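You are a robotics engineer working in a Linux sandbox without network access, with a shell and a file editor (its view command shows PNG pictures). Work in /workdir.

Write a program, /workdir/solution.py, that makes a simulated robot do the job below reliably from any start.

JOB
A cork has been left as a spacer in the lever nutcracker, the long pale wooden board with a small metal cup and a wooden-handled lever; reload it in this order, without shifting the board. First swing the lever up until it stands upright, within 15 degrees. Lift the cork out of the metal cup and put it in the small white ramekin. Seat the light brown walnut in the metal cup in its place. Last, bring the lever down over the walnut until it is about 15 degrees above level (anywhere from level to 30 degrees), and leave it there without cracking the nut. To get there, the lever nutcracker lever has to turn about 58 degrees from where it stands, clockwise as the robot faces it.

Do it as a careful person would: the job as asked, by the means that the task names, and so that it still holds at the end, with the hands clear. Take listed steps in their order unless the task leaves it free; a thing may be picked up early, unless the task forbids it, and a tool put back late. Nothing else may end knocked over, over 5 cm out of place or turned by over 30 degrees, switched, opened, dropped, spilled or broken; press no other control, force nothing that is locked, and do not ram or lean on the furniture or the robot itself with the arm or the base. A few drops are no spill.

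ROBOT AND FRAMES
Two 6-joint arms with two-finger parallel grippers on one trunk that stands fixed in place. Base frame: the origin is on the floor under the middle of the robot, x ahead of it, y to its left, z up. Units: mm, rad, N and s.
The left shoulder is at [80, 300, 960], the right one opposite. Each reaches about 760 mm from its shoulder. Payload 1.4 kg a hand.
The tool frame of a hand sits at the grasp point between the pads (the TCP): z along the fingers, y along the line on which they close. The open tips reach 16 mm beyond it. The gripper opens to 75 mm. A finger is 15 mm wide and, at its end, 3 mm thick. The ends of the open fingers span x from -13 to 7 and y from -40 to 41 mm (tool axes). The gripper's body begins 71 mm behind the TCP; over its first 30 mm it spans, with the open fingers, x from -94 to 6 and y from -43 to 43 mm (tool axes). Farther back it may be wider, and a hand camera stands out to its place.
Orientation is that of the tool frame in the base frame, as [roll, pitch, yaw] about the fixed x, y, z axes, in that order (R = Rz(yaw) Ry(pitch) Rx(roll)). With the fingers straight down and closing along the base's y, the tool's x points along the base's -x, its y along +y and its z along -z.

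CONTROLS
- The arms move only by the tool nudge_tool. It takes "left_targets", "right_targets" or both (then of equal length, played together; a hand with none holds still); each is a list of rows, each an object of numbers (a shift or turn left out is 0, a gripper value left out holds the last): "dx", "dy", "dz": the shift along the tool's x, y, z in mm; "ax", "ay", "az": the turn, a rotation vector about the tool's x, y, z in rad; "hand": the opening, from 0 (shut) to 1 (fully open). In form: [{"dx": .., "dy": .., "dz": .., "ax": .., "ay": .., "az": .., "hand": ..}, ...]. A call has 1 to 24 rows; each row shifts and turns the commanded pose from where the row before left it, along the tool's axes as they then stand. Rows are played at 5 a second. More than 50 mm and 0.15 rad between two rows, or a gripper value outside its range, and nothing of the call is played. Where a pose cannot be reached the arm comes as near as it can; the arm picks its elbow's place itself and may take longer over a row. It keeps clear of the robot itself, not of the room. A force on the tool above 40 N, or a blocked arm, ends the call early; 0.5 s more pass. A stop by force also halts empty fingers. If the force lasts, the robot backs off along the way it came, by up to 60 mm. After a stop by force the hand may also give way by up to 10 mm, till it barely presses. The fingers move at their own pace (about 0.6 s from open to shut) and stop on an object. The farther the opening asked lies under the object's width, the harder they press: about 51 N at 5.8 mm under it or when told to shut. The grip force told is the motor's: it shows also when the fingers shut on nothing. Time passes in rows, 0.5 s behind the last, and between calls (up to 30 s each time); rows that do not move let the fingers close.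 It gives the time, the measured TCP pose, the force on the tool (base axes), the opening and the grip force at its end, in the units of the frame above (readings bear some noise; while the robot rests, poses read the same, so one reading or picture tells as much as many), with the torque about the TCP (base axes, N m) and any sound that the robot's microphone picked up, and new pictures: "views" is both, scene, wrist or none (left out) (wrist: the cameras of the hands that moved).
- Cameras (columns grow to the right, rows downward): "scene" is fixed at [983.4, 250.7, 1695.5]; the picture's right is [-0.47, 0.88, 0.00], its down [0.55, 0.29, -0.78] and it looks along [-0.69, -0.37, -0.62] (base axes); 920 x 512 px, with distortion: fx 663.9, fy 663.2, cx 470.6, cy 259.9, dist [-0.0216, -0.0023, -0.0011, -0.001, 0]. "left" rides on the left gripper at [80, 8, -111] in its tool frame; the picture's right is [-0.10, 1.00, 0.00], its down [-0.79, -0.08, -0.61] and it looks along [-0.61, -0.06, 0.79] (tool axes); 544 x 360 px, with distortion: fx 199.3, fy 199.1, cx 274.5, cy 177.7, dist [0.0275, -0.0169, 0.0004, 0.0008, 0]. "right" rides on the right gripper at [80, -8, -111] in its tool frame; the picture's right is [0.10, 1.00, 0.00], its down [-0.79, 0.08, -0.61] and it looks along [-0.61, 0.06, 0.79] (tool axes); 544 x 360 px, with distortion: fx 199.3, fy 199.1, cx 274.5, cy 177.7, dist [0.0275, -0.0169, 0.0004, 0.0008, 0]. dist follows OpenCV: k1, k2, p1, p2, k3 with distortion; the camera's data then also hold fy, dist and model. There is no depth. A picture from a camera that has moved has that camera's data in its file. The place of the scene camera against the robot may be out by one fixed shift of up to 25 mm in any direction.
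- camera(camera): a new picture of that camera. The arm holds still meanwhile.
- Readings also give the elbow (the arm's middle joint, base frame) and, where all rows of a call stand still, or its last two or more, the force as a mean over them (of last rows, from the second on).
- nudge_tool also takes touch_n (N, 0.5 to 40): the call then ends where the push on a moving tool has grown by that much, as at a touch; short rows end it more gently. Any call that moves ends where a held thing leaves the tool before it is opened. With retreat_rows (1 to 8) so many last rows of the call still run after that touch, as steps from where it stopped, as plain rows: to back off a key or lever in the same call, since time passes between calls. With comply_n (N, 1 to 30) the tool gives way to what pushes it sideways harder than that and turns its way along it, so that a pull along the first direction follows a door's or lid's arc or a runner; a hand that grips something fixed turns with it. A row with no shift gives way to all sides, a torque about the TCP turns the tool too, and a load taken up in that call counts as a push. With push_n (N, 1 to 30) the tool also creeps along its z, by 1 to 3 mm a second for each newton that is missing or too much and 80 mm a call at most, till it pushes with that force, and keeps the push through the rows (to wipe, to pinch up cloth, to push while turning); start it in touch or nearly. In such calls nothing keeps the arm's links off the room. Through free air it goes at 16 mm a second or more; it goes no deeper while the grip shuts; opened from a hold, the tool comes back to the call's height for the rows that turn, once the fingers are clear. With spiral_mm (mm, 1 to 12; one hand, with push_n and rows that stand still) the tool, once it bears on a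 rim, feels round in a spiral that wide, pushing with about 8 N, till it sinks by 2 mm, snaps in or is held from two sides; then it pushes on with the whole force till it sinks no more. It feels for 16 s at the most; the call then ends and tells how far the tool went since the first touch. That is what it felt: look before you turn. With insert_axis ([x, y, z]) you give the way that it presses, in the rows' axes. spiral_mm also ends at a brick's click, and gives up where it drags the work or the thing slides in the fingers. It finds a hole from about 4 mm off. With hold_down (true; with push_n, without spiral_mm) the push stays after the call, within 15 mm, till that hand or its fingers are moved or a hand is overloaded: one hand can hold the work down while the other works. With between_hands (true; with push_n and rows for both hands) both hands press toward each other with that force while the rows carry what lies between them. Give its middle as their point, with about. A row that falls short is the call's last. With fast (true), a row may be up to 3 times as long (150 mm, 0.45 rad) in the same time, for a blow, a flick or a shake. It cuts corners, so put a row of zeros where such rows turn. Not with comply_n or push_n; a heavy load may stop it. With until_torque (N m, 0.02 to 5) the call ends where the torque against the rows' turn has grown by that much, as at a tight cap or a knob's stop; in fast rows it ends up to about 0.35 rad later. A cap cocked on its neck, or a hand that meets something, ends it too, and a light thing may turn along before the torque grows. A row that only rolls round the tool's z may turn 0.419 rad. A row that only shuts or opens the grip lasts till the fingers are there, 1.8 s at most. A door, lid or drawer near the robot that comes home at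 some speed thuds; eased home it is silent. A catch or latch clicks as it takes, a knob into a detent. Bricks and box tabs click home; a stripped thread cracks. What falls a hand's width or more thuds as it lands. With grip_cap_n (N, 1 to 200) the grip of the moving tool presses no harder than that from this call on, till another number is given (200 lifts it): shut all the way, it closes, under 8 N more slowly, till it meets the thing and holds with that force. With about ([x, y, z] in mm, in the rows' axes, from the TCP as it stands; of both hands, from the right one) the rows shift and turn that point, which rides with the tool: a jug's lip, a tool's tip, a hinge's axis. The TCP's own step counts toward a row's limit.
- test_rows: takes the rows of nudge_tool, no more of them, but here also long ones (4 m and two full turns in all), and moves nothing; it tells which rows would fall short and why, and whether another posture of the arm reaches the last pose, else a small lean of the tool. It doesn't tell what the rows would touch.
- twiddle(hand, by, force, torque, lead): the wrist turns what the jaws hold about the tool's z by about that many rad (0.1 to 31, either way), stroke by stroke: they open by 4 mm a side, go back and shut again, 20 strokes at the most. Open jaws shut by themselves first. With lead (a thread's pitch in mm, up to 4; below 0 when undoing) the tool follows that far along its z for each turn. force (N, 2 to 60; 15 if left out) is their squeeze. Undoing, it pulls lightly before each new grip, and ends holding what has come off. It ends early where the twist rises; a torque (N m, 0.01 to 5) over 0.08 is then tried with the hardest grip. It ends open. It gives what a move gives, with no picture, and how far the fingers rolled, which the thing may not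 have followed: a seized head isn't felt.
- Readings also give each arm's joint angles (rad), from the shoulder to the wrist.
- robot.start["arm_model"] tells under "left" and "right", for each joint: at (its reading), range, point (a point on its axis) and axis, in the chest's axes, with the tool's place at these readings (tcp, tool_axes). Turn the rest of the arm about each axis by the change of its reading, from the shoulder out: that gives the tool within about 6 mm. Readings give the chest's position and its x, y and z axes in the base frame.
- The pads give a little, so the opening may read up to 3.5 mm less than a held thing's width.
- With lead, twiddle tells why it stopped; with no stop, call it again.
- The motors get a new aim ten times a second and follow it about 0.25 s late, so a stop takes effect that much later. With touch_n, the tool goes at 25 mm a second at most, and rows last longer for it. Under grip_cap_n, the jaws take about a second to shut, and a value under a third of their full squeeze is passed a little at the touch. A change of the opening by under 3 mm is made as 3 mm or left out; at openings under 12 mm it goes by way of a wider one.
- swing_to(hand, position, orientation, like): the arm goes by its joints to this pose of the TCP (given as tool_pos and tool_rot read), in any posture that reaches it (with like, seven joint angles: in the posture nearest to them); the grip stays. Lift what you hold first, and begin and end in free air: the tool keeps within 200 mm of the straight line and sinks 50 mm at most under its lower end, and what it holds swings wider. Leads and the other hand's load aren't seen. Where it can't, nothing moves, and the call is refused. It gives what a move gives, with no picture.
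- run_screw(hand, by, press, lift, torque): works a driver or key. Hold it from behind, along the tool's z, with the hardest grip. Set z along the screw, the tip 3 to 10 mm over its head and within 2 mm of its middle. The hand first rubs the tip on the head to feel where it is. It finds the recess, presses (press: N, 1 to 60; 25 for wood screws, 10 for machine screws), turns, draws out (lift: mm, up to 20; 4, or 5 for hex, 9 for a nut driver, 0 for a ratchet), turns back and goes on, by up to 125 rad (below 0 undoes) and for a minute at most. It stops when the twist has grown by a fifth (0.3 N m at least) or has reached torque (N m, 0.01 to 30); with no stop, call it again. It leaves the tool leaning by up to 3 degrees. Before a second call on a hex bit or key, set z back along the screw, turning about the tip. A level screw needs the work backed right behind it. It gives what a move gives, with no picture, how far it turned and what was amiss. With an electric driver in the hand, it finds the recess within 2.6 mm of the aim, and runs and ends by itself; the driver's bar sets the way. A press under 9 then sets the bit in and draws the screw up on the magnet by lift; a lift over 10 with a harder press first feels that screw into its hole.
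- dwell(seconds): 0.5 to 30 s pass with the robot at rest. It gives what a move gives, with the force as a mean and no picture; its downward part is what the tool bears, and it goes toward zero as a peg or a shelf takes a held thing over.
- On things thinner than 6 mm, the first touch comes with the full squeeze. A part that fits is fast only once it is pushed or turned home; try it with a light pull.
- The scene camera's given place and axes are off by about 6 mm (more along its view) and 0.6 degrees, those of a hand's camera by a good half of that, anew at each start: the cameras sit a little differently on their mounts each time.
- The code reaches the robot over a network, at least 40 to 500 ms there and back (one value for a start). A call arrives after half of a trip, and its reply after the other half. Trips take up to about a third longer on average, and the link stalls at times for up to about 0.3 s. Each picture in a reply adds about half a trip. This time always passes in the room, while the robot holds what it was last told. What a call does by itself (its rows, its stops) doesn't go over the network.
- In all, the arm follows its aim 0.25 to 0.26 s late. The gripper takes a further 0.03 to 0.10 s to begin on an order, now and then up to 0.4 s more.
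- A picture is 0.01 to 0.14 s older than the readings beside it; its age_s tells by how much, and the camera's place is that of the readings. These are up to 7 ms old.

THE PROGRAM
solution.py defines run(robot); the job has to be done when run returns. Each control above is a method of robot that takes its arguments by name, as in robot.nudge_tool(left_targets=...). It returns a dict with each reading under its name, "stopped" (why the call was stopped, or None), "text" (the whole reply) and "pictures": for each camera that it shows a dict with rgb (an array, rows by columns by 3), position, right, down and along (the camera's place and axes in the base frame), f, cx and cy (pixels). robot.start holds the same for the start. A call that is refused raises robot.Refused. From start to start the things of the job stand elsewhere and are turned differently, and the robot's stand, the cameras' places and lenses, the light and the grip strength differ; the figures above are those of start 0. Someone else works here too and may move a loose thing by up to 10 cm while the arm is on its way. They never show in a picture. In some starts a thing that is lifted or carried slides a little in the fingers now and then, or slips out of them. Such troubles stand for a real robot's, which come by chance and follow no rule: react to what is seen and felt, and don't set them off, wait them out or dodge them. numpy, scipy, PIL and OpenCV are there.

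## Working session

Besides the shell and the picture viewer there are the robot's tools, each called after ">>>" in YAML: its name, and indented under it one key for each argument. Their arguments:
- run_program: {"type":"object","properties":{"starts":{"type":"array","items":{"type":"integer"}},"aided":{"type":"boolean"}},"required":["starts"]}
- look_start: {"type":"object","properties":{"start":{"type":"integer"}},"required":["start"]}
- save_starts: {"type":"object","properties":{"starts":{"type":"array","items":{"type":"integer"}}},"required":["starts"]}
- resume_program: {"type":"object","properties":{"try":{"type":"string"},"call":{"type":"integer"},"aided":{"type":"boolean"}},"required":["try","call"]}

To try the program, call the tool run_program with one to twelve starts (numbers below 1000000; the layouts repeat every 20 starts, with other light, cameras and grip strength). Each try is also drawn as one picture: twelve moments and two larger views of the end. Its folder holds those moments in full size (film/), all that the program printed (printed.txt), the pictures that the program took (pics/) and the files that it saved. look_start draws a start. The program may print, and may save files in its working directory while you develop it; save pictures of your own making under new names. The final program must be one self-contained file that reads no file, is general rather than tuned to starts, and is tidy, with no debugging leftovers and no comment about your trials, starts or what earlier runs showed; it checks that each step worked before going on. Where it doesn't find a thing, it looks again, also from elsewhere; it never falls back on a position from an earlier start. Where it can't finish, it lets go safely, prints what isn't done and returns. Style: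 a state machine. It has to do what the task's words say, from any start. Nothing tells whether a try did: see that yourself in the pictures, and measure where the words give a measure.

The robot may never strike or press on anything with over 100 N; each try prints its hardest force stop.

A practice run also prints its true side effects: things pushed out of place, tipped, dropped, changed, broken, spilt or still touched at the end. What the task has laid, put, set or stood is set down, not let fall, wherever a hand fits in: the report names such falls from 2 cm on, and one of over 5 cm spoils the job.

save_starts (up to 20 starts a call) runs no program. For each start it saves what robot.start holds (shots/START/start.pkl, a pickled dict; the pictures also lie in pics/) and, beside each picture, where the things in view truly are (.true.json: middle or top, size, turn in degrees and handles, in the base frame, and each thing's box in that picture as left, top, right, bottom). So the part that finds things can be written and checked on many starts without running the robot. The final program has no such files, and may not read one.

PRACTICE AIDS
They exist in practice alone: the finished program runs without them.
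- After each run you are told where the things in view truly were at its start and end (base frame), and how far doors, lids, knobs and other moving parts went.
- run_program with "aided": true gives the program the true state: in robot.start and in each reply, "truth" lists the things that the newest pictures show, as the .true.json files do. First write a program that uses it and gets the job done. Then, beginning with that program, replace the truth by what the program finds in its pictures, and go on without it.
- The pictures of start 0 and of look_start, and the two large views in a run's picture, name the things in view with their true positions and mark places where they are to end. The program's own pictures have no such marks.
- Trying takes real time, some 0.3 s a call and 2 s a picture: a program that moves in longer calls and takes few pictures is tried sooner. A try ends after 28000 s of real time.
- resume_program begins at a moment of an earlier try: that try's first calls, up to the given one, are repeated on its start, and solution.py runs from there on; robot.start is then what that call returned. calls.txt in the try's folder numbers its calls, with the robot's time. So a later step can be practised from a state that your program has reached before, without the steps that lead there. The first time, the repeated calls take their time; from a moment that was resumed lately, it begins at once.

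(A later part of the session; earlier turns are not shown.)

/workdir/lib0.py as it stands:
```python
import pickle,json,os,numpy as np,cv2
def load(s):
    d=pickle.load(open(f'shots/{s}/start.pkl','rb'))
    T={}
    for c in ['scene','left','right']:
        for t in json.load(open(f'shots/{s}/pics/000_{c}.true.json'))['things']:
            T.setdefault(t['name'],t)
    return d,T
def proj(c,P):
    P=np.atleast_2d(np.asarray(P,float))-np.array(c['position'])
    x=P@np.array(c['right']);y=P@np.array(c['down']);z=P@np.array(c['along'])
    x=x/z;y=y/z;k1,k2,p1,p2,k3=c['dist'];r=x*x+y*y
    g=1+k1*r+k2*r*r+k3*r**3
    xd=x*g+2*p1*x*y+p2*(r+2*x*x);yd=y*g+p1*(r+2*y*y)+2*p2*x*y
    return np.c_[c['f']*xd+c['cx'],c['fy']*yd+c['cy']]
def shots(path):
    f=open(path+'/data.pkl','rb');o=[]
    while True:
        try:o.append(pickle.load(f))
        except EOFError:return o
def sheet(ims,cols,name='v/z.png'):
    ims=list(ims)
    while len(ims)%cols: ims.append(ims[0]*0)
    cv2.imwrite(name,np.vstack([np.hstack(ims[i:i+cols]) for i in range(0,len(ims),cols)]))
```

```bash
cd /workdir && cat src/e_states.py; cat build.py; cat dev.py
```

```text
# ---------------------------------------------------------------- the state machine

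LEVER_UP, LEVER_DOWN = np.radians([94, 16])
UP_RANGE, DOWN_RANGE = np.radians([[84, 103], [7, 23]])
GRIP_FORCE = 25.0
GRIP_WIDTHS = {CORK: (14, 44), WALNUT: (23, 38), HANDLE: (17, 28)}
MOST_SETBACKS, MOST_STEPS = 10, 70

# Stances of the left hand, mirrored for the right one: heading and tilt in degrees, and the TCP's place.
CALIBRATION_STANCES = [(0, 85, 380, 300, 1200), (-10, 75, 380, 280, 1200), (12, 95, 370, 320, 1230)]
SURVEY_STANCES = [[(-15, 30, 320, 250, 1160), (-25, 45, 370, 220, 1200)],
                  [(-30, 44, 340, 370, 1160), (5, 40, 340, 150, 1165)]]
REST_STANCE = (10, 45, 330, 360, 1150)


def stance_pose(arm, stance):
    heading, tilt, x, y, z = stance
    return pose_of(attitude(arm.sign * heading, tilt), [x, arm.sign * y, z])


class State(enum.Enum):
    PREPARE = enum.auto()
    SURVEY = enum.auto()
    RAISE_LEVER = enum.auto()
    PICK = enum.auto()
    PUT = enum.auto()
    LOWER_LEVER = enum.auto()
    RECOVER = enum.auto()
    GIVE_UP = enum.auto()
    END = enum.auto()


@dataclass
class Carry:
    """A thing on its way: the arm, how the thing was turned, and the attitude and merit of its grasp."""
    arm: Arm
    part: Part
    rotation: np.ndarray
    taken: int
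    merit: float


class Job:
    """Each state does one step, checks it, and names the next state from what has been seen."""

    def __init__(self, robot):
        self.rig = Rig(robot)
        self.world = None
        self.carry = None
        self.attempt = None
        self.cork_left_in = "cup"

    def run(self):
        handlers = {State.PREPARE: self.prepare, State.SURVEY: self.survey, State.RAISE_LEVER: self.raise_lever,
                    State.PICK: self.pick, State.PUT: self.put, State.LOWER_LEVER: self.lower_lever,
                    State.RECOVER: self.recover, State.GIVE_UP: self.give_up}
        state, setbacks, steps = State.PREPARE, 0, 0
        while state is not State.END:
            steps += 1
            if setbacks > MOST_SETBACKS or steps > MOST_STEPS:
                state = State.GIVE_UP
            TRACE("=====", state.name)
            try:
                state = handlers[state]()
            except Setback as setback:
                print(f"{state.name}: {setback}")
                TRACE("SETBACK", setback)
                state, setbacks = State.RECOVER, setbacks + 1

    def next_part(self):
        """The loose thing that has to be moved next, if any."""
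        if self.world.site_of(CORK) != "ramekin":
            return CORK
        return WALNUT if self.world.site_of(WALNUT) != "cup" else None

    def lever_within(self, limits):
        return limits[0] < self.world.angle < limits[1]

    def next_state(self):
        if self.next_part():
            return State.PICK if self.lever_within(UP_RANGE) else State.RAISE_LEVER
        return State.END if self.lever_within(DOWN_RANGE) else State.LOWER_LEVER

    # ------------------------------------------------------------ states

    def prepare(self):
        """Bring the hands up over the counter, and find how each camera sits on its hand."""
        for arm in self.rig.arms:
            arm.straight(shifted(arm.pose, max(USUAL_COUNTER_HEIGHT + 100 - arm.pose[2, 3], 0) * Z), 40)
            arm.set_fingers(FULL_OPENING)
            arm.mount = None
        looks = []
        for stance in CALIBRATION_STANCES:
            self.take_stance(stance)
            looks.append(self.rig.look(self.rig.arms))
        for arm, views in zip(self.rig.arms, zip(*looks)):
            mount = true_mount(views)
            TRACE("mount", mount[:3, 3] - views[0].mount[:3, 3])
            arm.mount = mount if length(mount[:3, 3] - views[0].mount[:3, 3]) < 16 else views[0].mount
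        return State.SURVEY

    def survey(self):
        """Find everything afresh; what is missing is looked for again from other places."""
        views, missing = [], ["nutcracker"]
        for stances in SURVEY_STANCES:
            for stance in stances:
                self.take_stance(stance)
                views += self.look(self.rig.arms, scene=stance is stances[0])
            world, fitting = find_nutcracker(views)
            if world:
                self.world = world
                self.find_things(fitting)
                missing = [part.name for part in (RAMEKIN, CORK, WALNUT) if part not in world.things]
            if not missing:
                return self.next_state()
        raise Setback("could not find the " + " and the ".join(missing))

    def raise_lever(self):
        self.move_lever(LEVER_UP)
        return self.next_state()

    def lower_lever(self):
        self.move_lever(LEVER_DOWN)
        return State.SURVEY

    def pick(self):
        world, part = self.world, self.next_part()
        pose = world.things[part].pose
        arm, choice, merit = plan_pick(world, self.rig.arms, part)
        self.rest(self.rig.other(arm))
        arm.set_fingers(finger_gap(world, part, pose, False))
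        grasp = self.approach(arm, grasp_poses(world, part, pose, False)[choice], part)
        if grasp is None:
            return State.PICK
        at, over, near, _ = stations(world, grasp)
        if part is CORK:
            self.cork_left_in = None
        arm.go_exactly(over)
        arm.go_exactly(at, 6)
        TRACE3("at", arm, at)
        arm.set_fingers(0, GRIP_FORCE)
        TRACE3("gripped", arm, at)
        pose = world.things.pop(part).pose
        self.check_grip(arm, part)
        arm.load = held_body(arm, part, pose)
        self.carry = Carry(arm, part, pose[:3, :3], choice, merit)
        arm.straight(shifted(over, 6 * Z), 6)
        arm.straight(shifted(near, 6 * Z))
        self.check_grip(arm, part)
        return State.PUT

    def put(self):
        world, carry = self.world, self.carry
        arm, part = carry.arm, carry.part
        pose, choice = plan_put(world, arm, self.rig.other(arm), part, carry.rotation, carry.taken, carry.merit)
        pose = self.set_down(pose, choice)
        if pose is None:
            return State.PUT
        if world.site(pose[:3, 3])[0] == "ramekin":
            self.cork_left_in = "ramekin"
            cork = self.look_into_ramekin()
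            if not cork:
                raise Setback("the cork is not to be seen in the ramekin")
            world.things[CORK] = cork
        else:
            world.things[part] = Body([part], pose)
            self.observe(arm, part)
        self.attempt = None
        return self.next_state()

    def recover(self):
        if self.attempt:
            arm, rotation = self.attempt
            arm.failed_attitudes.append(rotation)
        self.let_go()
        self.attempt = None
        return State.SURVEY if all(arm.mount is not None for arm in self.rig.arms) else State.PREPARE

    def give_up(self):
        for step in (self.let_go, *(functools.partial(self.rest, arm) for arm in self.rig.arms)):
            try:
                step()
            except Setback as setback:
                print(f"While letting go: {setback}")
        world = self.world
        goals = {"the cork in the ramekin": world and world.site_of(CORK) == "ramekin",
                 "the walnut in the cup": world and world.site_of(WALNUT) == "cup",
                 "the lever down over the walnut": world and not self.next_part() and self.lever_within(DOWN_RANGE)}
        undone = [goal for goal, done in goals.items() if not done] or ["the last check"]
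        print("Could not finish. Not done, or not seen to be done: " + "; ".join(undone) + ".")
        return State.END

    # ------------------------------------------------------------ moving about

    def travel(self, arm, pose):
        arm.local_error = np.eye(4)
        goal = arm.solve(pose)
        route = find_route(self.world, arm, self.rig.other(arm), goal) if self.world else [goal]
        arm.swing(route, 28 if arm.load else 42)

    def take_stance(self, stance):
        """Bring both hands into a stance, first the one that reaches out farther."""
        for arm in sorted(self.rig.arms, key=lambda arm: -length(arm.pose[:3, 3] - arm.base)):
            self.travel(arm, stance_pose(arm, stance))

    def rest(self, arm):
        pose = stance_pose(arm, REST_STANCE)
        if length(pose[:3, 3] - arm.pose[:3, 3]) > 40:
            self.travel(arm, pose)

    def approach(self, arm, grasp, watched):
        """Come near a tool pose, looking twice on the way.

        Gives that pose as the watched thing now stands, or None if it stands so that a new plan is needed.
        """
        def watched_pose():
            return self.world.things[watched].pose if watched else np.eye(4)

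        self.attempt = arm, grasp[:3, :3]
        planned = watched_pose()
        shift = np.zeros(3)
        for station, move in ((3, self.travel), (2, Arm.go_exactly)):
            move(arm, shifted(stations(self.world, grasp)[station], shift))
            self.observe(arm, watched)
            shift = (watched_pose() - planned)[:3, 3]
            if length(shift) > 14 or abs(watched_pose()[:3, 2] @ planned[:3, 2]) < 0.93:
                return None
        return shifted(grasp, shift)

    # ------------------------------------------------------------ looking

    def look(self, arms, scene=False):
        views = self.rig.look(arms, scene)
        for view, arm in itertools.product(views, self.rig.arms):
            view.hide_hand(arm)
        return views

    def observe(self, arm, watched=None):
        """Take a picture to learn the hand's true pose, and where a watched thing or the handle is."""
        world = self.world
        view, = self.look([arm])
        if arm.load:
            self.check_grip(arm, arm.load.parts[0])
        if not locate_hand(view, world, arm.load, watched):
            TRACE4([view], world, arm)
            raise Setback("the nutcracker is not where it was")
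        if watched in world.things and not locate_thing(view, world, watched):
            TRACE4([view], world, arm)
            raise Setback(f"the {watched.name} is not where it was")
        arm.learn(view.joints, view.carrier.pose)
        TRACE4([view], world, arm)
        return view

    def go_and_see(self, target, elevation):
        """Bring the nearer hand to where it has a close view of a point; gives that arm."""
        for arm in sorted(self.rig.arms, key=lambda arm: length(target - arm.base)):
            pose = plan_viewpoint(self.world, arm, target, elevation)
            if pose is not None:
                self.rest(self.rig.other(arm))
                self.travel(arm, pose)
                return arm
        raise Setback("no hand can come near enough to look")

    def look_into_ramekin(self):
        arm = self.go_and_see(self.world.things[RAMEKIN].pose[:3, 3], 60)
        return cork_in_ramekin([self.observe(arm, RAMEKIN)], self.world)

    def find_things(self, views):
        """Fill a new world with the loose things and the clutter."""
        world = self.world

        def note(part, thing):
            if thing:
                world.things[part] = thing

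        def in_cup(part):
            return world.resting(part, np.eye(3), world.cup)

        if self.cork_left_in == "cup":
            note(CORK, Body([CORK], np.linalg.inv(world.cracker.pose) @ in_cup(CORK), world.cracker))
        for part in (RAMEKIN, WALNUT):
            note(part, find_thing(views, world, part))
        align(views, world, 2)
        for view in views:
            if isinstance(view, HandView):
                view.arm.learn(view.joints, view.carrier.pose)
        world.clutter = find_clutter(views, world)
        TRACE4(views, world, None)
        if CORK not in world.things and RAMEKIN in world.things:
            note(CORK, (self.cork_left_in == "ramekin" and cork_in_ramekin(views, world)) or self.look_into_ramekin())
        missing = [part for part in (WALNUT, CORK) if part not in world.things]
        if missing:
            views = [self.observe(self.go_and_see(world.cup, 40))] + views
            world.clutter = []
            for part in missing:
                note(part, find_thing(views, world, part))
            world.clutter = find_clutter(views, world)
            TRACE4(views, world, None)

    # ------------------------------------------------------------ handling

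    @staticmethod
    def holds(arm, part):
        return GRIP_WIDTHS[part][0] < arm.opening < GRIP_WIDTHS[part][1]

    def check_grip(self, arm, part):
        if not self.holds(arm, part):
            raise Setback(f"the {arm.side} hand does not hold the {part.name}")

    def set_down(self, pose, choice):
        """Leave the carried thing at a pose. Gives where it was left, or None if a new plan is needed."""
        world, arm, part = self.world, self.carry.arm, self.carry.part
        site, surface = world.site(pose[:3, 3])
        grasp = self.approach(arm, grasp_poses(world, part, pose, True)[choice], RAMEKIN if site == "ramekin" else None)
        if grasp is None:
            return None
        hanging = grasp @ arm.load.place
        correction = (pose - hanging)[:3, 3] * (site == "cup")
        correction[2] = max(surface + part.extent(hanging[2, :3]) - hanging[2, 3], -5)
        at, over, near, far = stations(world, shifted(grasp, correction))
        TRACE("correction", correction, arm.load.place[:3, 3], hanging[:3, 2])
        arm.go_exactly(over)
        arm.go_exactly(shifted(at, 3 * Z), 6)
        arm.follow([arm.command + arm.solve(shifted(at, -3 * Z)) - arm.solve(shifted(at, 3 * Z))], 3)
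        TRACE3("down", arm, at)
        self.check_grip(arm, part)
        left_at = arm.pose @ arm.load.place
        arm.set_fingers(max(finger_gap(world, part, pose, True), arm.opening + 8))
        arm.load = self.carry = None
        TRACE3("released", arm, at)
        arm.go_exactly(shifted(over, 4 * Z), 6)
        arm.follow(arm.solve(np.array([near, far])), 15)
        rotation = np.eye(3) if part is WALNUT or stands(part, left_at) else lying_like(left_at[:3, 2])
        return world.resting(part, rotation, left_at[:3, 3])

    def let_go(self):
        """Set down what is still held, stop pressing, open the fingers a little and draw the hands back."""
        carry = self.carry
        if carry and self.holds(carry.arm, carry.part):
            self.set_down(*plan_parking(self.world, [carry.arm], carry.part, carry.rotation, carry.taken))
        self.carry = None
        for arm in (self.rig.right, self.rig.left):
            arm.load = None
            if self.world and clearance(self.world, arm, arm.joints, arm.opening) < 15:
                arm.follow([arm.joints], 12)
                on_lever = to_inner(self.world.lever.pose, arm.pose[:3, 3])
                if HANDLE.distance(on_lever) < 20:
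                    arm.set_fingers(HANDLE_OPENING)
                    arm.straight(arm.pose @ HANDLE_STANDOFF)
                else:
                    arm.set_fingers(min(arm.opening + 6, FULL_OPENING))
                    arm.straight(shifted(arm.pose, 40 * Z))

    def move_lever(self, target):
        """The left hand holds the board down while the right one swings the lever by its handle."""
        world, (left, right) = self.world, self.rig.arms
        grip = plan_lever_grip(world, right, target)
        hold = plan_hold(world, left, right, grip, min(world.angle, target))
        tip = to_outer(hold, PRESSING_TIP)
        self.rest(right)
        left.set_fingers(0)
        self.travel(left, shifted(hold, 50 * Z))
        self.observe(left, HANDLE)
        left.go_exactly(shifted(hold, 8 * Z))
        stretch = np.abs(left.pressing(hold, -HOLDING_FORCE * Z, tip) - left.solve(hold)).max()
        forces = np.linspace(0, HOLDING_FORCE * min(1, 0.29 / stretch), 6)
        pressing = [left.pressing(hold, -force * Z, tip) for force in forces]
        left.follow(pressing, 10)
        TRACE3("held", left, hold)
        if length(to_outer(left.pose, PRESSING_TIP) - tip) > 25:
            raise Setback("the left hand does not rest on the board")
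        board = Body(world.cracker.parts, world.cracker.place)
        self.track_board(board, (8, 8, 8, 0.03, 0.03, 0.03), 9)
        right.set_fingers(HANDLE_OPENING)
        self.travel(right, world.lever.pose @ grip @ HANDLE_STANDOFF)
        self.observe(right, HANDLE)
        right.go_exactly(world.lever.pose @ grip)
        right.set_fingers(0)
        self.check_grip(right, HANDLE)
        self.swing_lever(right, target, board)
        right.set_fingers(HANDLE_OPENING)
        right.straight(right.pose @ HANDLE_STANDOFF)
        left.follow(pressing[::-1], 12)
        left.straight(shifted(hold, 40 * Z))
        self.observe(left, HANDLE)

    def track_board(self, board, play, coarsest):
        """Fit a body to the board as the hand that holds it down sees it."""
        views = self.look([self.rig.left])
        fit(views, [board], {board: play}, coarsest, [self.world.lever])
        TRACE6(views[0], board)

    def swing_lever(self, arm, target, board):
        """Push harder until the hinge gives, then go on in steps, with the push that keeps the lever in pace.

        If the board's hinge end begins to slide sideways, the hand steers against that.
        """
        world, home = self.world, board.pose
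        grip = np.linalg.inv(world.lever.pose) @ arm.pose
        way = np.sign(target - world.angle)
        aim, force = world.angle, 3.0

        def push(angles):
            try:
                arm.follow([lever_command(world, arm, grip, angle, way * force) for angle in angles], 10)
            finally:
                _, along, up = to_inner(world.cracker.pose, arm.pose[:3, 3]) - PIVOT
                world.lever.place = lever_frame(np.arctan2(up, along) - np.arctan2(grip[2, 3], grip[1, 3]))
            TRACE5(np.degrees(angles[-1]), force, np.degrees(world.angle), arm)
            self.check_grip(arm, HANDLE)

        while way * (world.angle - aim) < 0.06:
            force += 1.5
            if force > 28:
                raise Setback("the lever does not give way")
            push([aim])
        for _ in range(25):
            remaining = way * (target - world.angle)
            if remaining < 0.025:
                break
            before, aim = aim, world.angle + way * min(0.2, 0.6 * remaining + 0.01)
            push(np.linspace(before, aim, 4)[1:])
            force = np.clip(force + 27 * way * (aim - world.angle), 0, 28)
            self.track_board(board, (3, 1, 0, 0, 0, 0.012), 3)
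            drift = to_inner(home, board.pose[:3, 3])
            TRACE2("drift", drift)
            if length(drift) > 15:
                raise Setback("the board slides")
            grip = shifted(grip, -0.8 * np.clip(drift[0], -4, 4) * X)
        force = 0.0
        push([world.angle])


def run(robot):
    Job(robot).run()
import sys,re
src=''.join(open(f'src/{f}.py').read() for f in('a_head','b_arm','c_vision','c2_find','d_plan','e_states'))
mode=sys.argv[1]
if mode=='final': src=''.join(l for l in src.splitlines(True) if not re.match(r'\s*TRACE\d?\(',l))
else: src+=open('dev.py').read()+f"DEV_PICS = {mode=='pics'}\n"+''.join(open(f).read() for f in sys.argv[2:])
open('solution.py','w').write(src);compile(src,'s','exec')


import pickle as _pk, time as _time, traceback as _tb
np.set_printoptions(suppress=True, precision=1, linewidth=220)
_D = dict(n=0, T={}, job=None, log=None)
def _fmt(x):
    return f"{x:.2f}" if isinstance(x, (float, np.floating)) else str(x)
def TRACE(*a):
    if _D['log']: print(f"[{_D['job'].rig.reading['t']:.0f}]", *map(_fmt, a), file=_D['log'], flush=True)
def TRACE2(*a):
    TRACE("    ..", *a)
_N = {'cork': 'bottle cork', 'walnut': 'walnut', 'ramekin': 'ramekin'}
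def _tr():
    T = _D['T']
    return ' '.join(f"{n}={T[m]['centre']}/{T[m].get('tilt')}" for n, m in _N.items() if m in T and n != 'ramekin')
def TRACE3(tag, arm, goal):
    if DEV_PICS:
        v, = _D['job'].rig.look([arm]); _save(v, [], tag)
    TRACE(tag, arm.side, arm.pose[:3, 3] - goal[:3, 3], 'pinch', to_outer(arm.pose, PINCH), 'w', arm.opening, arm.rig.reading[arm.side + '_contact_force'], _tr())
def _save(v, bodies, tag=''):
    im = cv2.cvtColor(v.raw, cv2.COLOR_RGB2BGR)
    for b, p, P, N in open_outlines(v, bodies):
        for u in v.pixels(P): cv2.circle(im, tuple(int(x) for x in np.round(u)), 0, (255, 0, 255) if p.finish != 'metal' else (0, 255, 0), -1)
    _D['n'] += 1; name = f"{_D['n']:02d} t{_D['job'].rig.reading['t']:.0f} {getattr(getattr(v,'arm',None),'side','scene')} {tag}"
    im = cv2.resize(im, (544, 360)) if im.shape[1] != 544 else im[::-1, ::-1].copy()
    cv2.putText(im, name, (5, 15), 0, .5, (0, 0, 255)); cv2.imwrite(f"o{_D['n']:02d}.png", im)
def TRACE4(views, world, arm):
    for v in views: _save(v, world.bodies() + ([arm.load] if arm and arm.load else []) + [Body(world.clutter, np.eye(4))])
    T = _D['T']; o = []
    if 'lever nutcracker lever' in T:
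        L = T['lever nutcracker lever']; o += ['ERR pivot', to_outer(world.cracker.pose, PIVOT) - L['pivot'], 'lever', np.degrees(world.angle) + L['now']]
        for p, b in world.things.items():
            if _N[p.name] in T: o += [p.name, b.pose[:3, 3] - T[_N[p.name]]['centre']]
        if arm and arm.load: o += ['load', arm.load.pose[:3, 3] - T[_N[arm.load.parts[0].name]]['centre']]
    else:
        o += ['pivot', to_outer(world.cracker.pose, PIVOT), 'lever', np.degrees(world.angle)]
        for p, b in world.things.items(): o += [p.name, b.pose[:3, 3]]
    if not arm: o += ['yaw', np.degrees(turn_vector(world.cracker.pose[:3, :3])[2]), 'clutter', *[f"{c.pose[:3, 3]}r{c.rounding:.0f}" for c in world.clutter], *[np.degrees(a.offsets) for a in _D['job'].rig.arms]]
    TRACE(f"  o{_D['n']:02d}", *o)
def TRACE5(aim, f, ang, arm):
    L = _D['T'].get('lever nutcracker lever', {})
    TRACE2('lever aim', aim, 'f', f, 'read', ang, 'true', L.get('now'), L.get('pivot'), _D['T'].get('lever nutcracker', {}).get('yaw'), arm.rig.reading['right_contact_force'])
def TRACE6(v, board):
    if DEV_PICS: _save(v, [board], 'track')
_vi = View.__init__
def _vinit(s, picture, *a):
    _vi(s, picture, *a); s.raw = np.array(picture['rgb'], np.uint8)
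View.__init__ = _vinit
_nu = Rig.nudge
def _nudge(s, **kw):
    r = _nu(s, **kw); _D['T'].update({t['name']: t for t in r.get('truth', [])}); _D['calls'] = _D.get('calls', 0) + 1
    extra = [l for l in r['text'].split('\n') if not l.startswith(('t:', 'left_', 'right_', 'chest', 'left joints', 'right joints'))]
    if extra: TRACE('REPLY', _D['calls'], extra)
    if r.get('pictures'):
        with open('data.pkl', 'ab') as f: _pk.dump((_D['calls'], dict(r), dict(_D['T']), {a.side: (a.pose, a.mount) for a in s.arms}), f)
    return r
Rig.nudge = _nudge
_fo = Arm.follow
def _follow(s, path, pace):
    import sys
    try: _fo(s, path, pace)
    finally:
        with open('joints.pkl', 'ab') as f: _pk.dump((_D.get('calls'), s.rig.reading['t'], s.side, sys._getframe(1).f_code.co_name, s.command, s.joints, sys._getframe(1).f_locals.get('wanted'), s.pose, sys._getframe(1).f_locals.get('goal')), f)
Arm.follow = _follow
_sf = Arm.set_fingers
def _set_fingers(s, *a):
    _sf(s, *a)
    with open('joints.pkl', 'ab') as f: _pk.dump((_D.get('calls'), s.rig.reading['t'], s.side, 'fingers', s.command, s.joints, None, s.pose, None), f)
Arm.set_fingers = _set_fingers
def run(robot):
    _D['log'] = open('log.txt', 'w'); _D['job'] = job = Job(robot); t0 = _time.time()
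    _D['T'].update({t['name']: t for t in robot.start.get('truth', [])})
    try: job.run()
    except Exception: TRACE(_tb.format_exc()); raise
    finally: TRACE('real', _time.time() - t0, 'cpu', _time.process_time(), 'calls', _D.get('calls'))
```

```bash
cd /workdir && cat t_thing.py; echo ------; cat t_neg.py; echo ------; cat t_surv2.py; echo -----; cat t_survey.py; echo ----; cat x_trouble.py; echo; cat lg lgs; ls runs
```

```text
from t_replay import *
warnings.simplefilter('ignore')
# replay every close look at a walnut / cork and report evidence, brownness and error
log=[]
S.TRACE2=lambda *a:log.append(a)
res=[];ims=[]
for p in sys.argv[2:]:
    L=open(p+'/log.txt').read()
    D=shots(p)
    for name,make in cases(p):
        t=name.split()[1][1:]
        m=re.search(rf'\[{t}\] match (walnut|cork)',L)
        if not m or m[1]!=sys.argv[1] or 'SURVE' in name: continue
        part=WALNUT if m[1]=='walnut' else CORK
        g,arm,w,v=make()
        for a in g.arms: v.hide_hand(a)
        if part not in w.things: continue
        T=next(d[2] for d in D if f"{d[1]['t']:.0f}"==t)
        locate_hand(v,w,arm.load,part);log.clear()
        ok=locate_thing(v,w,part)
        err=w.things[part].pose[:3,3]-T[S._N[part.name]]['centre']-(to_outer(w.cracker.pose,PIVOT)-T['lever nutcracker lever']['pivot'])
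        br=[l[1] for l in log if l[0]=='brown']
        res.append((ok,log[0][3] if log else 0,br[0] if br else -1,*err))
        print(f"{name:32s}",w.site_of(part),ok,'ev %.2f brown %.2f'%res[-1][1:3],err)
R=np.array(res,float);print('n',len(R),'ok',R[:,0].sum(),'ev min/med',R[:,1].min(),np.median(R[:,1]),'rms',np.sqrt((R[:,3:]**2).mean(0)))
------
from t_replay import *
warnings.simplefilter('ignore')
# look for a thing where it is not: in the empty cup, and on bare counter / board
log=[]
S.TRACE2=lambda *a:log.append(a)
out=[]
rng=np.random.default_rng(0)
for p in sys.argv[1:]:
    D=shots(p)
    for name,make in cases(p):
        t=name.split()[1][1:]
        if not('PICK' in name or 'PUT' in name): continue
        g,arm,w,v=make()
        for a in g.arms: v.hide_hand(a)
        T=next(d[2] for d in D if f"{d[1]['t']:.0f}"==t)
        locate_hand(v,w,arm.load,None)
        true={q:np.array(T[S._N[q.name]]['centre']) for q in(CORK,WALNUT)}
        for part in(WALNUT,CORK):
            spots=[w.cup]+[true[part]+np.r_[unit(rng.normal(size=2))*rng.uniform(40,90),0] for _ in range(2)]
            for s in spots:
                pose=w.resting(part,np.eye(3),s)
                if length(pose[:3,3]-true[part])<38 or not np.isfinite(v.colours(pose[None,:3,3])).all(): continue
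                log.clear();b=best_match([v],w,part,[pose],18,True)
                if log: out.append((part.name,w.site(s)[0],log[0][3],b is not None))
                if b: print(name,part.name,w.site(s)[0],'load',arm.load and arm.load.parts[0].name,[round(float(l[-1]),2) for l in log],b.pose[:3,3]-true[CORK],b.pose[:3,3]-true[WALNUT])
for k in sorted({o[:2] for o in out}):
    e=np.array([o[2:] for o in out if o[:2]==k],float);print(k,len(e),np.round(np.percentile(e[:,0],[50,90,100])*100),'accepted',e[:,1].sum())
------
from t_survey import *
import time
for p in sys.argv[1:]:
    for name,make,T in surveys(p,2):
        t=time.time();views=make();w,good=find_nutcracker(views)
        if not w: print(name,'NONE');continue
        off=to_outer(w.cracker.pose,PIVOT)-T['lever nutcracker lever']['pivot'];o=[]
        if length(T['bottle cork']['centre']-w.cup)<40: w.things[CORK]=Body([CORK],w.resting(CORK,np.eye(3),w.cup))
        for part in(RAMEKIN,WALNUT):
            b=find_thing(good,w,part)
            if b: w.things[part]=b
            o.append(b.pose[:3,3]-T[part.name]['centre']-off if b else np.full(3,99.))
        bad=len(good)<5 or np.abs(o).max()>5
        if bad: print(f'{name:16s}',len(good),off,*o,'%.1f'%(time.time()-t))
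-----
from t_replay import *
warnings.simplefilter('ignore')
def surveys(p,most=3):
    """(name, views-maker, truth) for the surveys of a run"""
    D=shots(p);k=0
    for i,(n,r,T,A) in enumerate(D[:-1]):
        if 'scene' not in r['pictures']: continue
        def make(i=i):
            views=[]
            for n,r,T,A in D[i:i+2]:
                rb=Rob();rb.start=r;g=Rig(rb)
                for a in g.arms: a.mount=A[a.side][1]
                vs=[HandView(r['pictures'][a.side],a,a.mount) for a in g.arms]
                if 'scene' in r['pictures']: vs.append(View(r['pictures']['scene'],Body([],camera_pose(r['pictures']['scene'])),np.eye(4)))
                for v in vs:
                    for a in g.arms: v.hide_hand(a)
                views+=vs
            return views
        yield f"{p[5:]}#{k}",make,D[i+1][2];k+=1
        if k>=most: break
if __name__=='__main__':
    out=[]
    for p in sys.argv[2:]:
        for name,make,T in surveys(p,2):
            views=make();read=[v.carrier.place for v in views];w,_=find_nutcracker(views)
            if not w: print(name,'NONE');continue
            off=to_outer(w.cracker.pose,PIVOT)-T['lever nutcracker lever']['pivot']
            L=[likeness(v,w.cracker,BOARD,w.bodies()) for v in views]
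            print(f'{name:16s}',off,' '.join(f'{s:5.2f}/{c:3d}/{length(diff(r,v.carrier.place)[3:]):4.1f}' for (s,c),r,v in zip(L,read,views)))
            good=[v for v,(s,c) in zip(views,L) if s>.55]
            spots=squares([300,-540],[w.cup[0]+130,540],60)+w.counter*Z
            cands=[placed(*(T['walnut']['centre']+off))]+[q for v in good for _,q in search(v,WALNUT,[placed(*s+14.6*Z) for s in spots],60,3)[:3]]
            done=[]
            for q in cands:
                b=Body([WALNUT],q);fit(good,[b],{b:sliding_play(b)},2.5,w.bodies())
                if any(length(b.pose[:3,3]-d)<8 for d in done): continue
                done.append(b.pose[:3,3]);cols=[]
                for v in good:
                    m=b.pose[:3,3];pts=m+np.multiply.outer([.25,.5,.75],b.solids()[0].outline(v.eye,24)[0]-m)
                    cols.append((isinstance(v,HandView),likeness(v,b,WALNUT,w.bodies()),v.colours(pts).reshape(-1,3)))
                out.append((name,length(b.pose[:3,3]-T['walnut']['centre']-off)<12,w.site(b.pose[:3,3])[0],to_inner(w.cracker.pose,b.pose[:3,3]),evidence(good,b,WALNUT,w.bodies()),cols))
    pickle.dump(out,open(f'v/cand{sys.argv[1]}.pkl','wb'))
----

# practice only: mimic a slip (open and shut the fingers) and a moved thing (shift the belief)
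import os as _os
_rng = np.random.default_rng(int.from_bytes(_os.urandom(4), 'big')); _done = set()
def _once(key):
    if key in _done: return False
    _done.add(key); return True
def _misbelieve(job, part):
    w = job.world; b = w.things[part]
    for _ in range(200):
        a = _rng.uniform(0, 6.28); s = _rng.uniform(35, 100) * np.array([np.cos(a), np.sin(a), 0]); p = b.pose[:3, 3] + s
        if w.gaps(p, part)[0] > part.extent(X) + 15 and BOARD.distance(to_inner(w.cracker.pose, p)) > part.extent(X) + 25 and w.cup[0] - 170 < p[0] < w.cup[0] + 30:
            b.place = shifted(b.place, s); TRACE('TROUBLE belief', part.name, s); return
def _drop(job):
    arm = job.carry.arm; TRACE('TROUBLE drop', job.carry.part.name, arm.pose[:3, 3])
    arm.set_fingers(arm.opening + 12); arm.set_fingers(0, GRIP_FORCE)
    job.rig.look([arm], True); TRACE('  now', arm.opening, _tr())
    raise Setback('slipped')
_pick, _put, _obs = Job.pick, Job.put, Job.observe
_when = {CORK: _rng.integers(3), WALNUT: _rng.integers(3)}
def _t_pick(s):
    if s.next_part() is WALNUT and _once('mw'): _misbelieve(s, WALNUT)
    return _pick(s)
def _t_put(s):
    if _when[s.carry.part] == 0 and _once(s.carry.part): _drop(s)
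    if s.carry.part is CORK and CORK in _done and _once('mr'): _misbelieve(s, RAMEKIN)
    return _put(s)
def _t_obs(s, arm, watched=None):
    if s.carry and _when[s.carry.part] == 2 and _once(s.carry.part): _drop(s)
    return _obs(s, arm, watched)
_swing = Arm.swing
def _t_swing(s, route, pace):
    job = _D['job']
    if s.load and _when[job.carry.part] == 1 and _once(job.carry.part):
        _swing(s, [s.joints + (route[0] - s.joints) * (1 if len(route) > 1 else _rng.uniform(.3, .7))], pace); _drop(job)
    _swing(s, route, pace)
Job.pick, Job.put, Job.observe, Arm.swing = _t_pick, _t_put, _t_obs, _t_swing

#!/bin/bash
cat $(ls -d /workdir/runs/*_start$1 | tail -1)/log.txt
#!/bin/bash
./lg $1 | grep -v ' \.\. ' | grep -v '\] spot' | cut -c1-${2:-170}
002_start0
003_start0
004_start0
005_start7
006_start2
007_start2
008_start1
008_start17
008_start7
009_start10
009_start13
009_start14
009_start15
009_start16
009_start17
009_start19
009_start3
009_start6
009_start8
010_start2
011_start0
011_start13
011_start17
011_start7
012_start1
012_start11
012_start17
012_start3
012_start6
012_start8
013_start10
013_start12
013_start4
013_start6
013_start8
013_start9
014_start28
014_start34
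014_start35
014_start36
014_start38
014_start39
015_start100
015_start101
015_start102
015_start103
015_start104
015_start106
015_start107
015_start109
016_start35
016_start39
016_start41
016_start43
```

```bash
cd /workdir && export OMP_NUM_THREADS=1 OPENBLAS_NUM_THREADS=1 && cat t_replay.py && cat ed.py && (time python t_thing.py cork runs/01[1-6]_*) 2>&1 | tail -70
```

```text
import re,sys,glob,warnings,pickle
from lib0 import shots,sheet
import solution as S
from solution import *
S.TRACE=S.TRACE2=lambda *a:None
np.set_printoptions(suppress=True,precision=1,linewidth=200,sign=' ',floatmode='fixed')
class Rob:
    class Refused(Exception):pass
vec=lambda s:np.array([float(x) for x in s.split()])
def cases(p):
    D=shots(p);L=open(p+'/log.txt').read().split('\n');yaw=0;seen=set();st=None
    for i,l in enumerate(L):
        m=re.search(r' yaw (\S+)',l)
        if m: yaw=float(m[1])
        if '=====' in l: st=l.split()[-1];k=0
        m=re.match(r'\[(\d+)\] board (\w+)',l)
        if not m or m[1] in seen or (p.endswith("014_start39") and int(m[1])>140) or (p.endswith('012_start8') and int(m[1])>330): continue
        seen.add(m[1]);o=next(x for x in L[i:] if 'ERR' in x)
        n,r,T,A=next(d for d in D if f"{d[1]['t']:.0f}"==m[1] and m[2] in d[1]['pictures'])
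        def make(r=r,T=T,A=A,o=o,side=m[2],yaw=yaw,err=np.eye(4)):
            rb=Rob();rb.start=r;g=Rig(rb)
            for a in g.arms: a.local_error=np.linalg.inv(a.pose)@A[a.side][0];a.mount=A[a.side][1]
            arm=getattr(g,side);arm.local_error=arm.local_error@err;LV=T['lever nutcracker lever']
            w=World(pose_of(turn(np.radians(yaw)*Z),LV['pivot']+vec(re.search(r'pivot \[(.*?)\]',o)[1])-PIVOT));w.lever.place=lever_frame(np.radians(-LV['now']-.4))
            for part in(RAMEKIN,WALNUT,CORK):
                e=re.search(part.name+r' \[(.*?)\]',o)
                if e: w.things[part]=Body([part],placed(*(T[S._N[part.name]]['centre']+vec(e[1]))))
            e=re.search(r'load \[(.*?)\]',o)
            if e:
                part=CORK if CORK not in w.things else WALNUT
                arm.load=held_body(arm,part,arm.pose@np.linalg.inv(A[side][0])@placed(*(T[S._N[part.name]]['centre']+vec(e[1]))))
            arm.doubt=lambda:2.2 if (st,k)==("RAISE_LEVER",1) else .8 if k else 1.4
            return g,arm,w,HandView(r['pictures'][side],arm,arm.mount)
        yield f"{p[5:]} t{m[1]} {m[2][0]} {st[:5]}{k}",make
        k+=1
def draw(v,bodies,name):
    im=cv2.cvtColor(v.raw,cv2.COLOR_RGB2BGR);im[np.isnan(v.rgb[...,0])]//=2
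    for b,p,P,N in open_outlines(v,bodies):
        for u in v.pixels(P): cv2.circle(im,tuple(int(x) for x in np.round(u)),0,(255,0,255) if p.finish!='metal' else (0,255,0),-1)
    cv2.putText(im,name,(5,15),0,.5,(0,0,255));return im
def diff(a,b): return np.r_[b[:3,3]-a[:3,3],np.degrees(turn_vector(b[:3,:3]@a[:3,:3].T))]
def sub(f,a,b,n=1):
    p='src/'+f+'.py' if '.' not in f else f
    s=open(p).read();assert s.count(a)>=1 and (n==0 or s.count(a)==n),(f,a,s.count(a));open(p,'w').write(s.replace(a,b))
011_start7 t136 l PICK1          cup True ev 0.73 brown 0.99 [ 0.7  0.7  0.1]
012_start1 t119 l PICK0          cup True ev 0.77 brown 0.93 [ 1.0 -2.1  0.2]
012_start1 t127 l PICK1          cup True ev 0.74 brown 0.94 [ 0.4 -2.0  0.2]
012_start11 t128 r PICK0         cup True ev 0.70 brown 0.99 [-0.8  0.6 -0.0]
012_start11 t135 r PICK1         cup True ev 0.74 brown 0.99 [-0.8  0.3 -0.1]
012_start17 t144 r PICK0         cup True ev 0.67 brown 0.97 [-1.9  1.7  0.4]
012_start17 t149 r PICK1         cup True ev 0.72 brown 0.97 [-3.0  3.7 -0.2]
012_start17 t232 r PUT2          counter True ev 0.80 brown 0.99 [-2.1  1.3 -0.2]
012_start17 t243 l PICK0         counter True ev 0.75 brown 0.93 [-2.2  1.2  0.0]
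012_start17 t253 l PICK1         counter True ev 0.77 brown 1.00 [-2.5  0.5  0.0]
012_start3 t109 l PICK0          cup True ev 0.71 brown 0.99 [ 0.6 -1.2  0.0]
012_start3 t117 l PICK1          cup True ev 0.63 brown 0.95 [ 0.8  0.5  0.7]
012_start6 t116 r PICK0          cup True ev 0.62 brown 0.97 [ 0.4  0.3  0.3]
012_start6 t120 r PICK1          cup True ev 0.69 brown 1.00 [-0.2  2.0  0.4]
012_start6 t178 r PUT2           counter True ev 0.74 brown 1.00 [ 1.7  1.6 -0.4]
012_start6 t187 l PICK0          counter True ev 0.73 brown 0.91 [ 1.4  2.4  0.3]
012_start6 t190 l PICK1          counter True ev 0.79 brown 0.99 [ 0.6  2.2  0.2]
012_start8 t127 r PICK0          cup True ev 0.70 brown 0.97 [ 0.5 -0.1  0.3]
012_start8 t136 r PICK1          cup True ev 0.67 brown 1.00 [ 1.3  1.1  0.3]
012_start8 t204 r PUT2           counter True ev 0.73 brown 1.00 [-11.4 -14.9   0.5]
012_start8 t251 l PICK0          counter True ev 0.77 brown 0.97 [ 0.4 -0.6  0.6]
012_start8 t261 l PICK1          counter True ev 0.79 brown 0.98 [ 0.8  0.6  0.5]
013_start10 t125 r PICK0         cup True ev 0.66 brown 0.99 [-0.7  0.9 -0.0]
013_start10 t129 r PICK1         cup True ev 0.70 brown 1.00 [-1.6  1.5 -0.9]
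013_start12 t122 l PICK0         cup True ev 0.67 brown 0.99 [ 0.3 -0.8  0.1]
013_start12 t132 l PICK1         cup True ev 0.75 brown 1.00 [ 0.8 -0.4 -0.1]
013_start4 t135 l PICK0          cup True ev 0.75 brown 0.99 [ 0.1  1.1  0.2]
013_start4 t143 l PICK1          cup True ev 0.73 brown 0.95 [-1.5  2.6 -0.4]
013_start6 t127 r PICK0          cup True ev 0.68 brown 0.96 [ 0.3  0.6  0.2]
013_start6 t136 r PICK1          cup True ev 0.69 brown 1.00 [-0.7  2.1  0.3]
013_start8 t136 r PICK0          cup True ev 0.65 brown 0.99 [ 0.8  0.9  0.2]
013_start8 t141 r PICK1          cup True ev 0.74 brown 1.00 [-0.7  2.1 -0.7]
013_start8 t202 r PUT2           counter True ev 0.71 brown 0.98 [ 2.2  6.1  0.3]
013_start8 t212 l PICK0          counter True ev 0.78 brown 0.93 [-0.8  1.5  0.5]
013_start8 t220 l PICK1          counter True ev 0.79 brown 0.99 [-0.5  1.9  0.7]
013_start9 t124 l PICK0          cup True ev 0.71 brown 0.96 [ 1.7 -0.7  0.4]
013_start9 t133 l PICK1          cup True ev 0.72 brown 0.94 [ 0.9 -0.5  0.5]
014_start28 t144 r PICK0         cup True ev 0.57 brown 1.00 [-0.9  1.5  0.2]
014_start28 t148 r PICK1         cup True ev 0.70 brown 0.99 [-1.3  2.9 -0.5]
014_start34 t127 l PICK0         cup True ev 0.69 brown 0.91 [ 0.6  0.1  0.3]
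014_start34 t136 l PICK1         cup True ev 0.71 brown 0.90 [ 1.0  0.8  0.5]
014_start36 t154 l PICK0         cup True ev 0.70 brown 0.93 [ 0.1 -0.9  0.2]
014_start36 t169 l PICK1         cup True ev 0.63 brown 0.88 [ 0.3 -1.0  0.3]
014_start36 t176 l PICK0         cup True ev 0.63 brown 0.96 [ 1.1 -3.2  0.0]
014_start36 t184 l PICK0         cup True ev 0.72 brown 0.90 [ 1.3 -1.5  0.3]
014_start36 t193 l PICK1         cup True ev 0.74 brown 0.87 [ 0.6 -1.8  0.8]
014_start38 t130 l PICK0         cup True ev 0.58 brown 0.97 [-0.3 -0.4  0.2]
014_start38 t140 l PICK1         cup True ev 0.62 brown 0.96 [-1.1 -0.5  0.7]
014_start39 t136 l PICK0         cup True ev 0.66 brown 1.00 [ 0.8 -0.5  0.3]
016_start35 t128 l PICK0         cup True ev 0.46 brown 0.82 [-9.4 -2.3  0.3]
016_start35 t133 l PICK1         cup True ev 0.63 brown 0.79 [ 0.7 -0.2 -0.6]
016_start35 t229 l PICK0         board True ev 0.67 brown 0.93 [ 0.8 -0.8 -0.8]
016_start35 t233 l PICK1         board True ev 0.66 brown 0.93 [ 0.6 -0.6 -0.7]
016_start39 t146 l PICK0         cup True ev 0.65 brown 1.00 [ 0.8 -0.8  0.4]
016_start39 t156 l PICK1         cup True ev 0.66 brown 0.96 [ 0.9 -0.5  0.5]
016_start39 t229 l PICK0         board True ev 0.66 brown 1.00 [-0.6 -0.6 -0.3]
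016_start39 t239 l PICK1         board True ev 0.59 brown 0.99 [-1.1 -0.7 -0.3]
016_start41 t126 l PICK0         cup True ev 0.69 brown 0.94 [ 0.3 -1.3  0.2]
016_start41 t135 l PICK1         cup True ev 0.63 brown 0.94 [ 0.5 -1.1  0.1]
016_start41 t206 l PICK0         counter True ev 0.71 brown 0.99 [ 1.9  1.1 -0.7]
016_start41 t216 l PICK1         counter True ev 0.74 brown 1.00 [ 1.6  1.3 -0.7]
016_start43 t135 l PICK0         cup True ev 0.71 brown 0.90 [-1.2 -0.1  0.1]
016_start43 t142 l PICK1         cup True ev 0.53 brown 0.87 [-0.8  1.4  0.2]
016_start43 t223 l PICK0         counter True ev 0.82 brown 0.97 [-3.4 -1.6  8.7]
016_start43 t227 l PICK1         counter True ev 0.73 brown 0.97 [-2.9 -2.7 -0.2]
n 78 ok 78.0 ev min/med 0.4560458913379962 0.704632998421317 rms [ 2.1  2.3  1.1]

real	0m44.859s
user	0m43.674s
sys	0m1.092s
```

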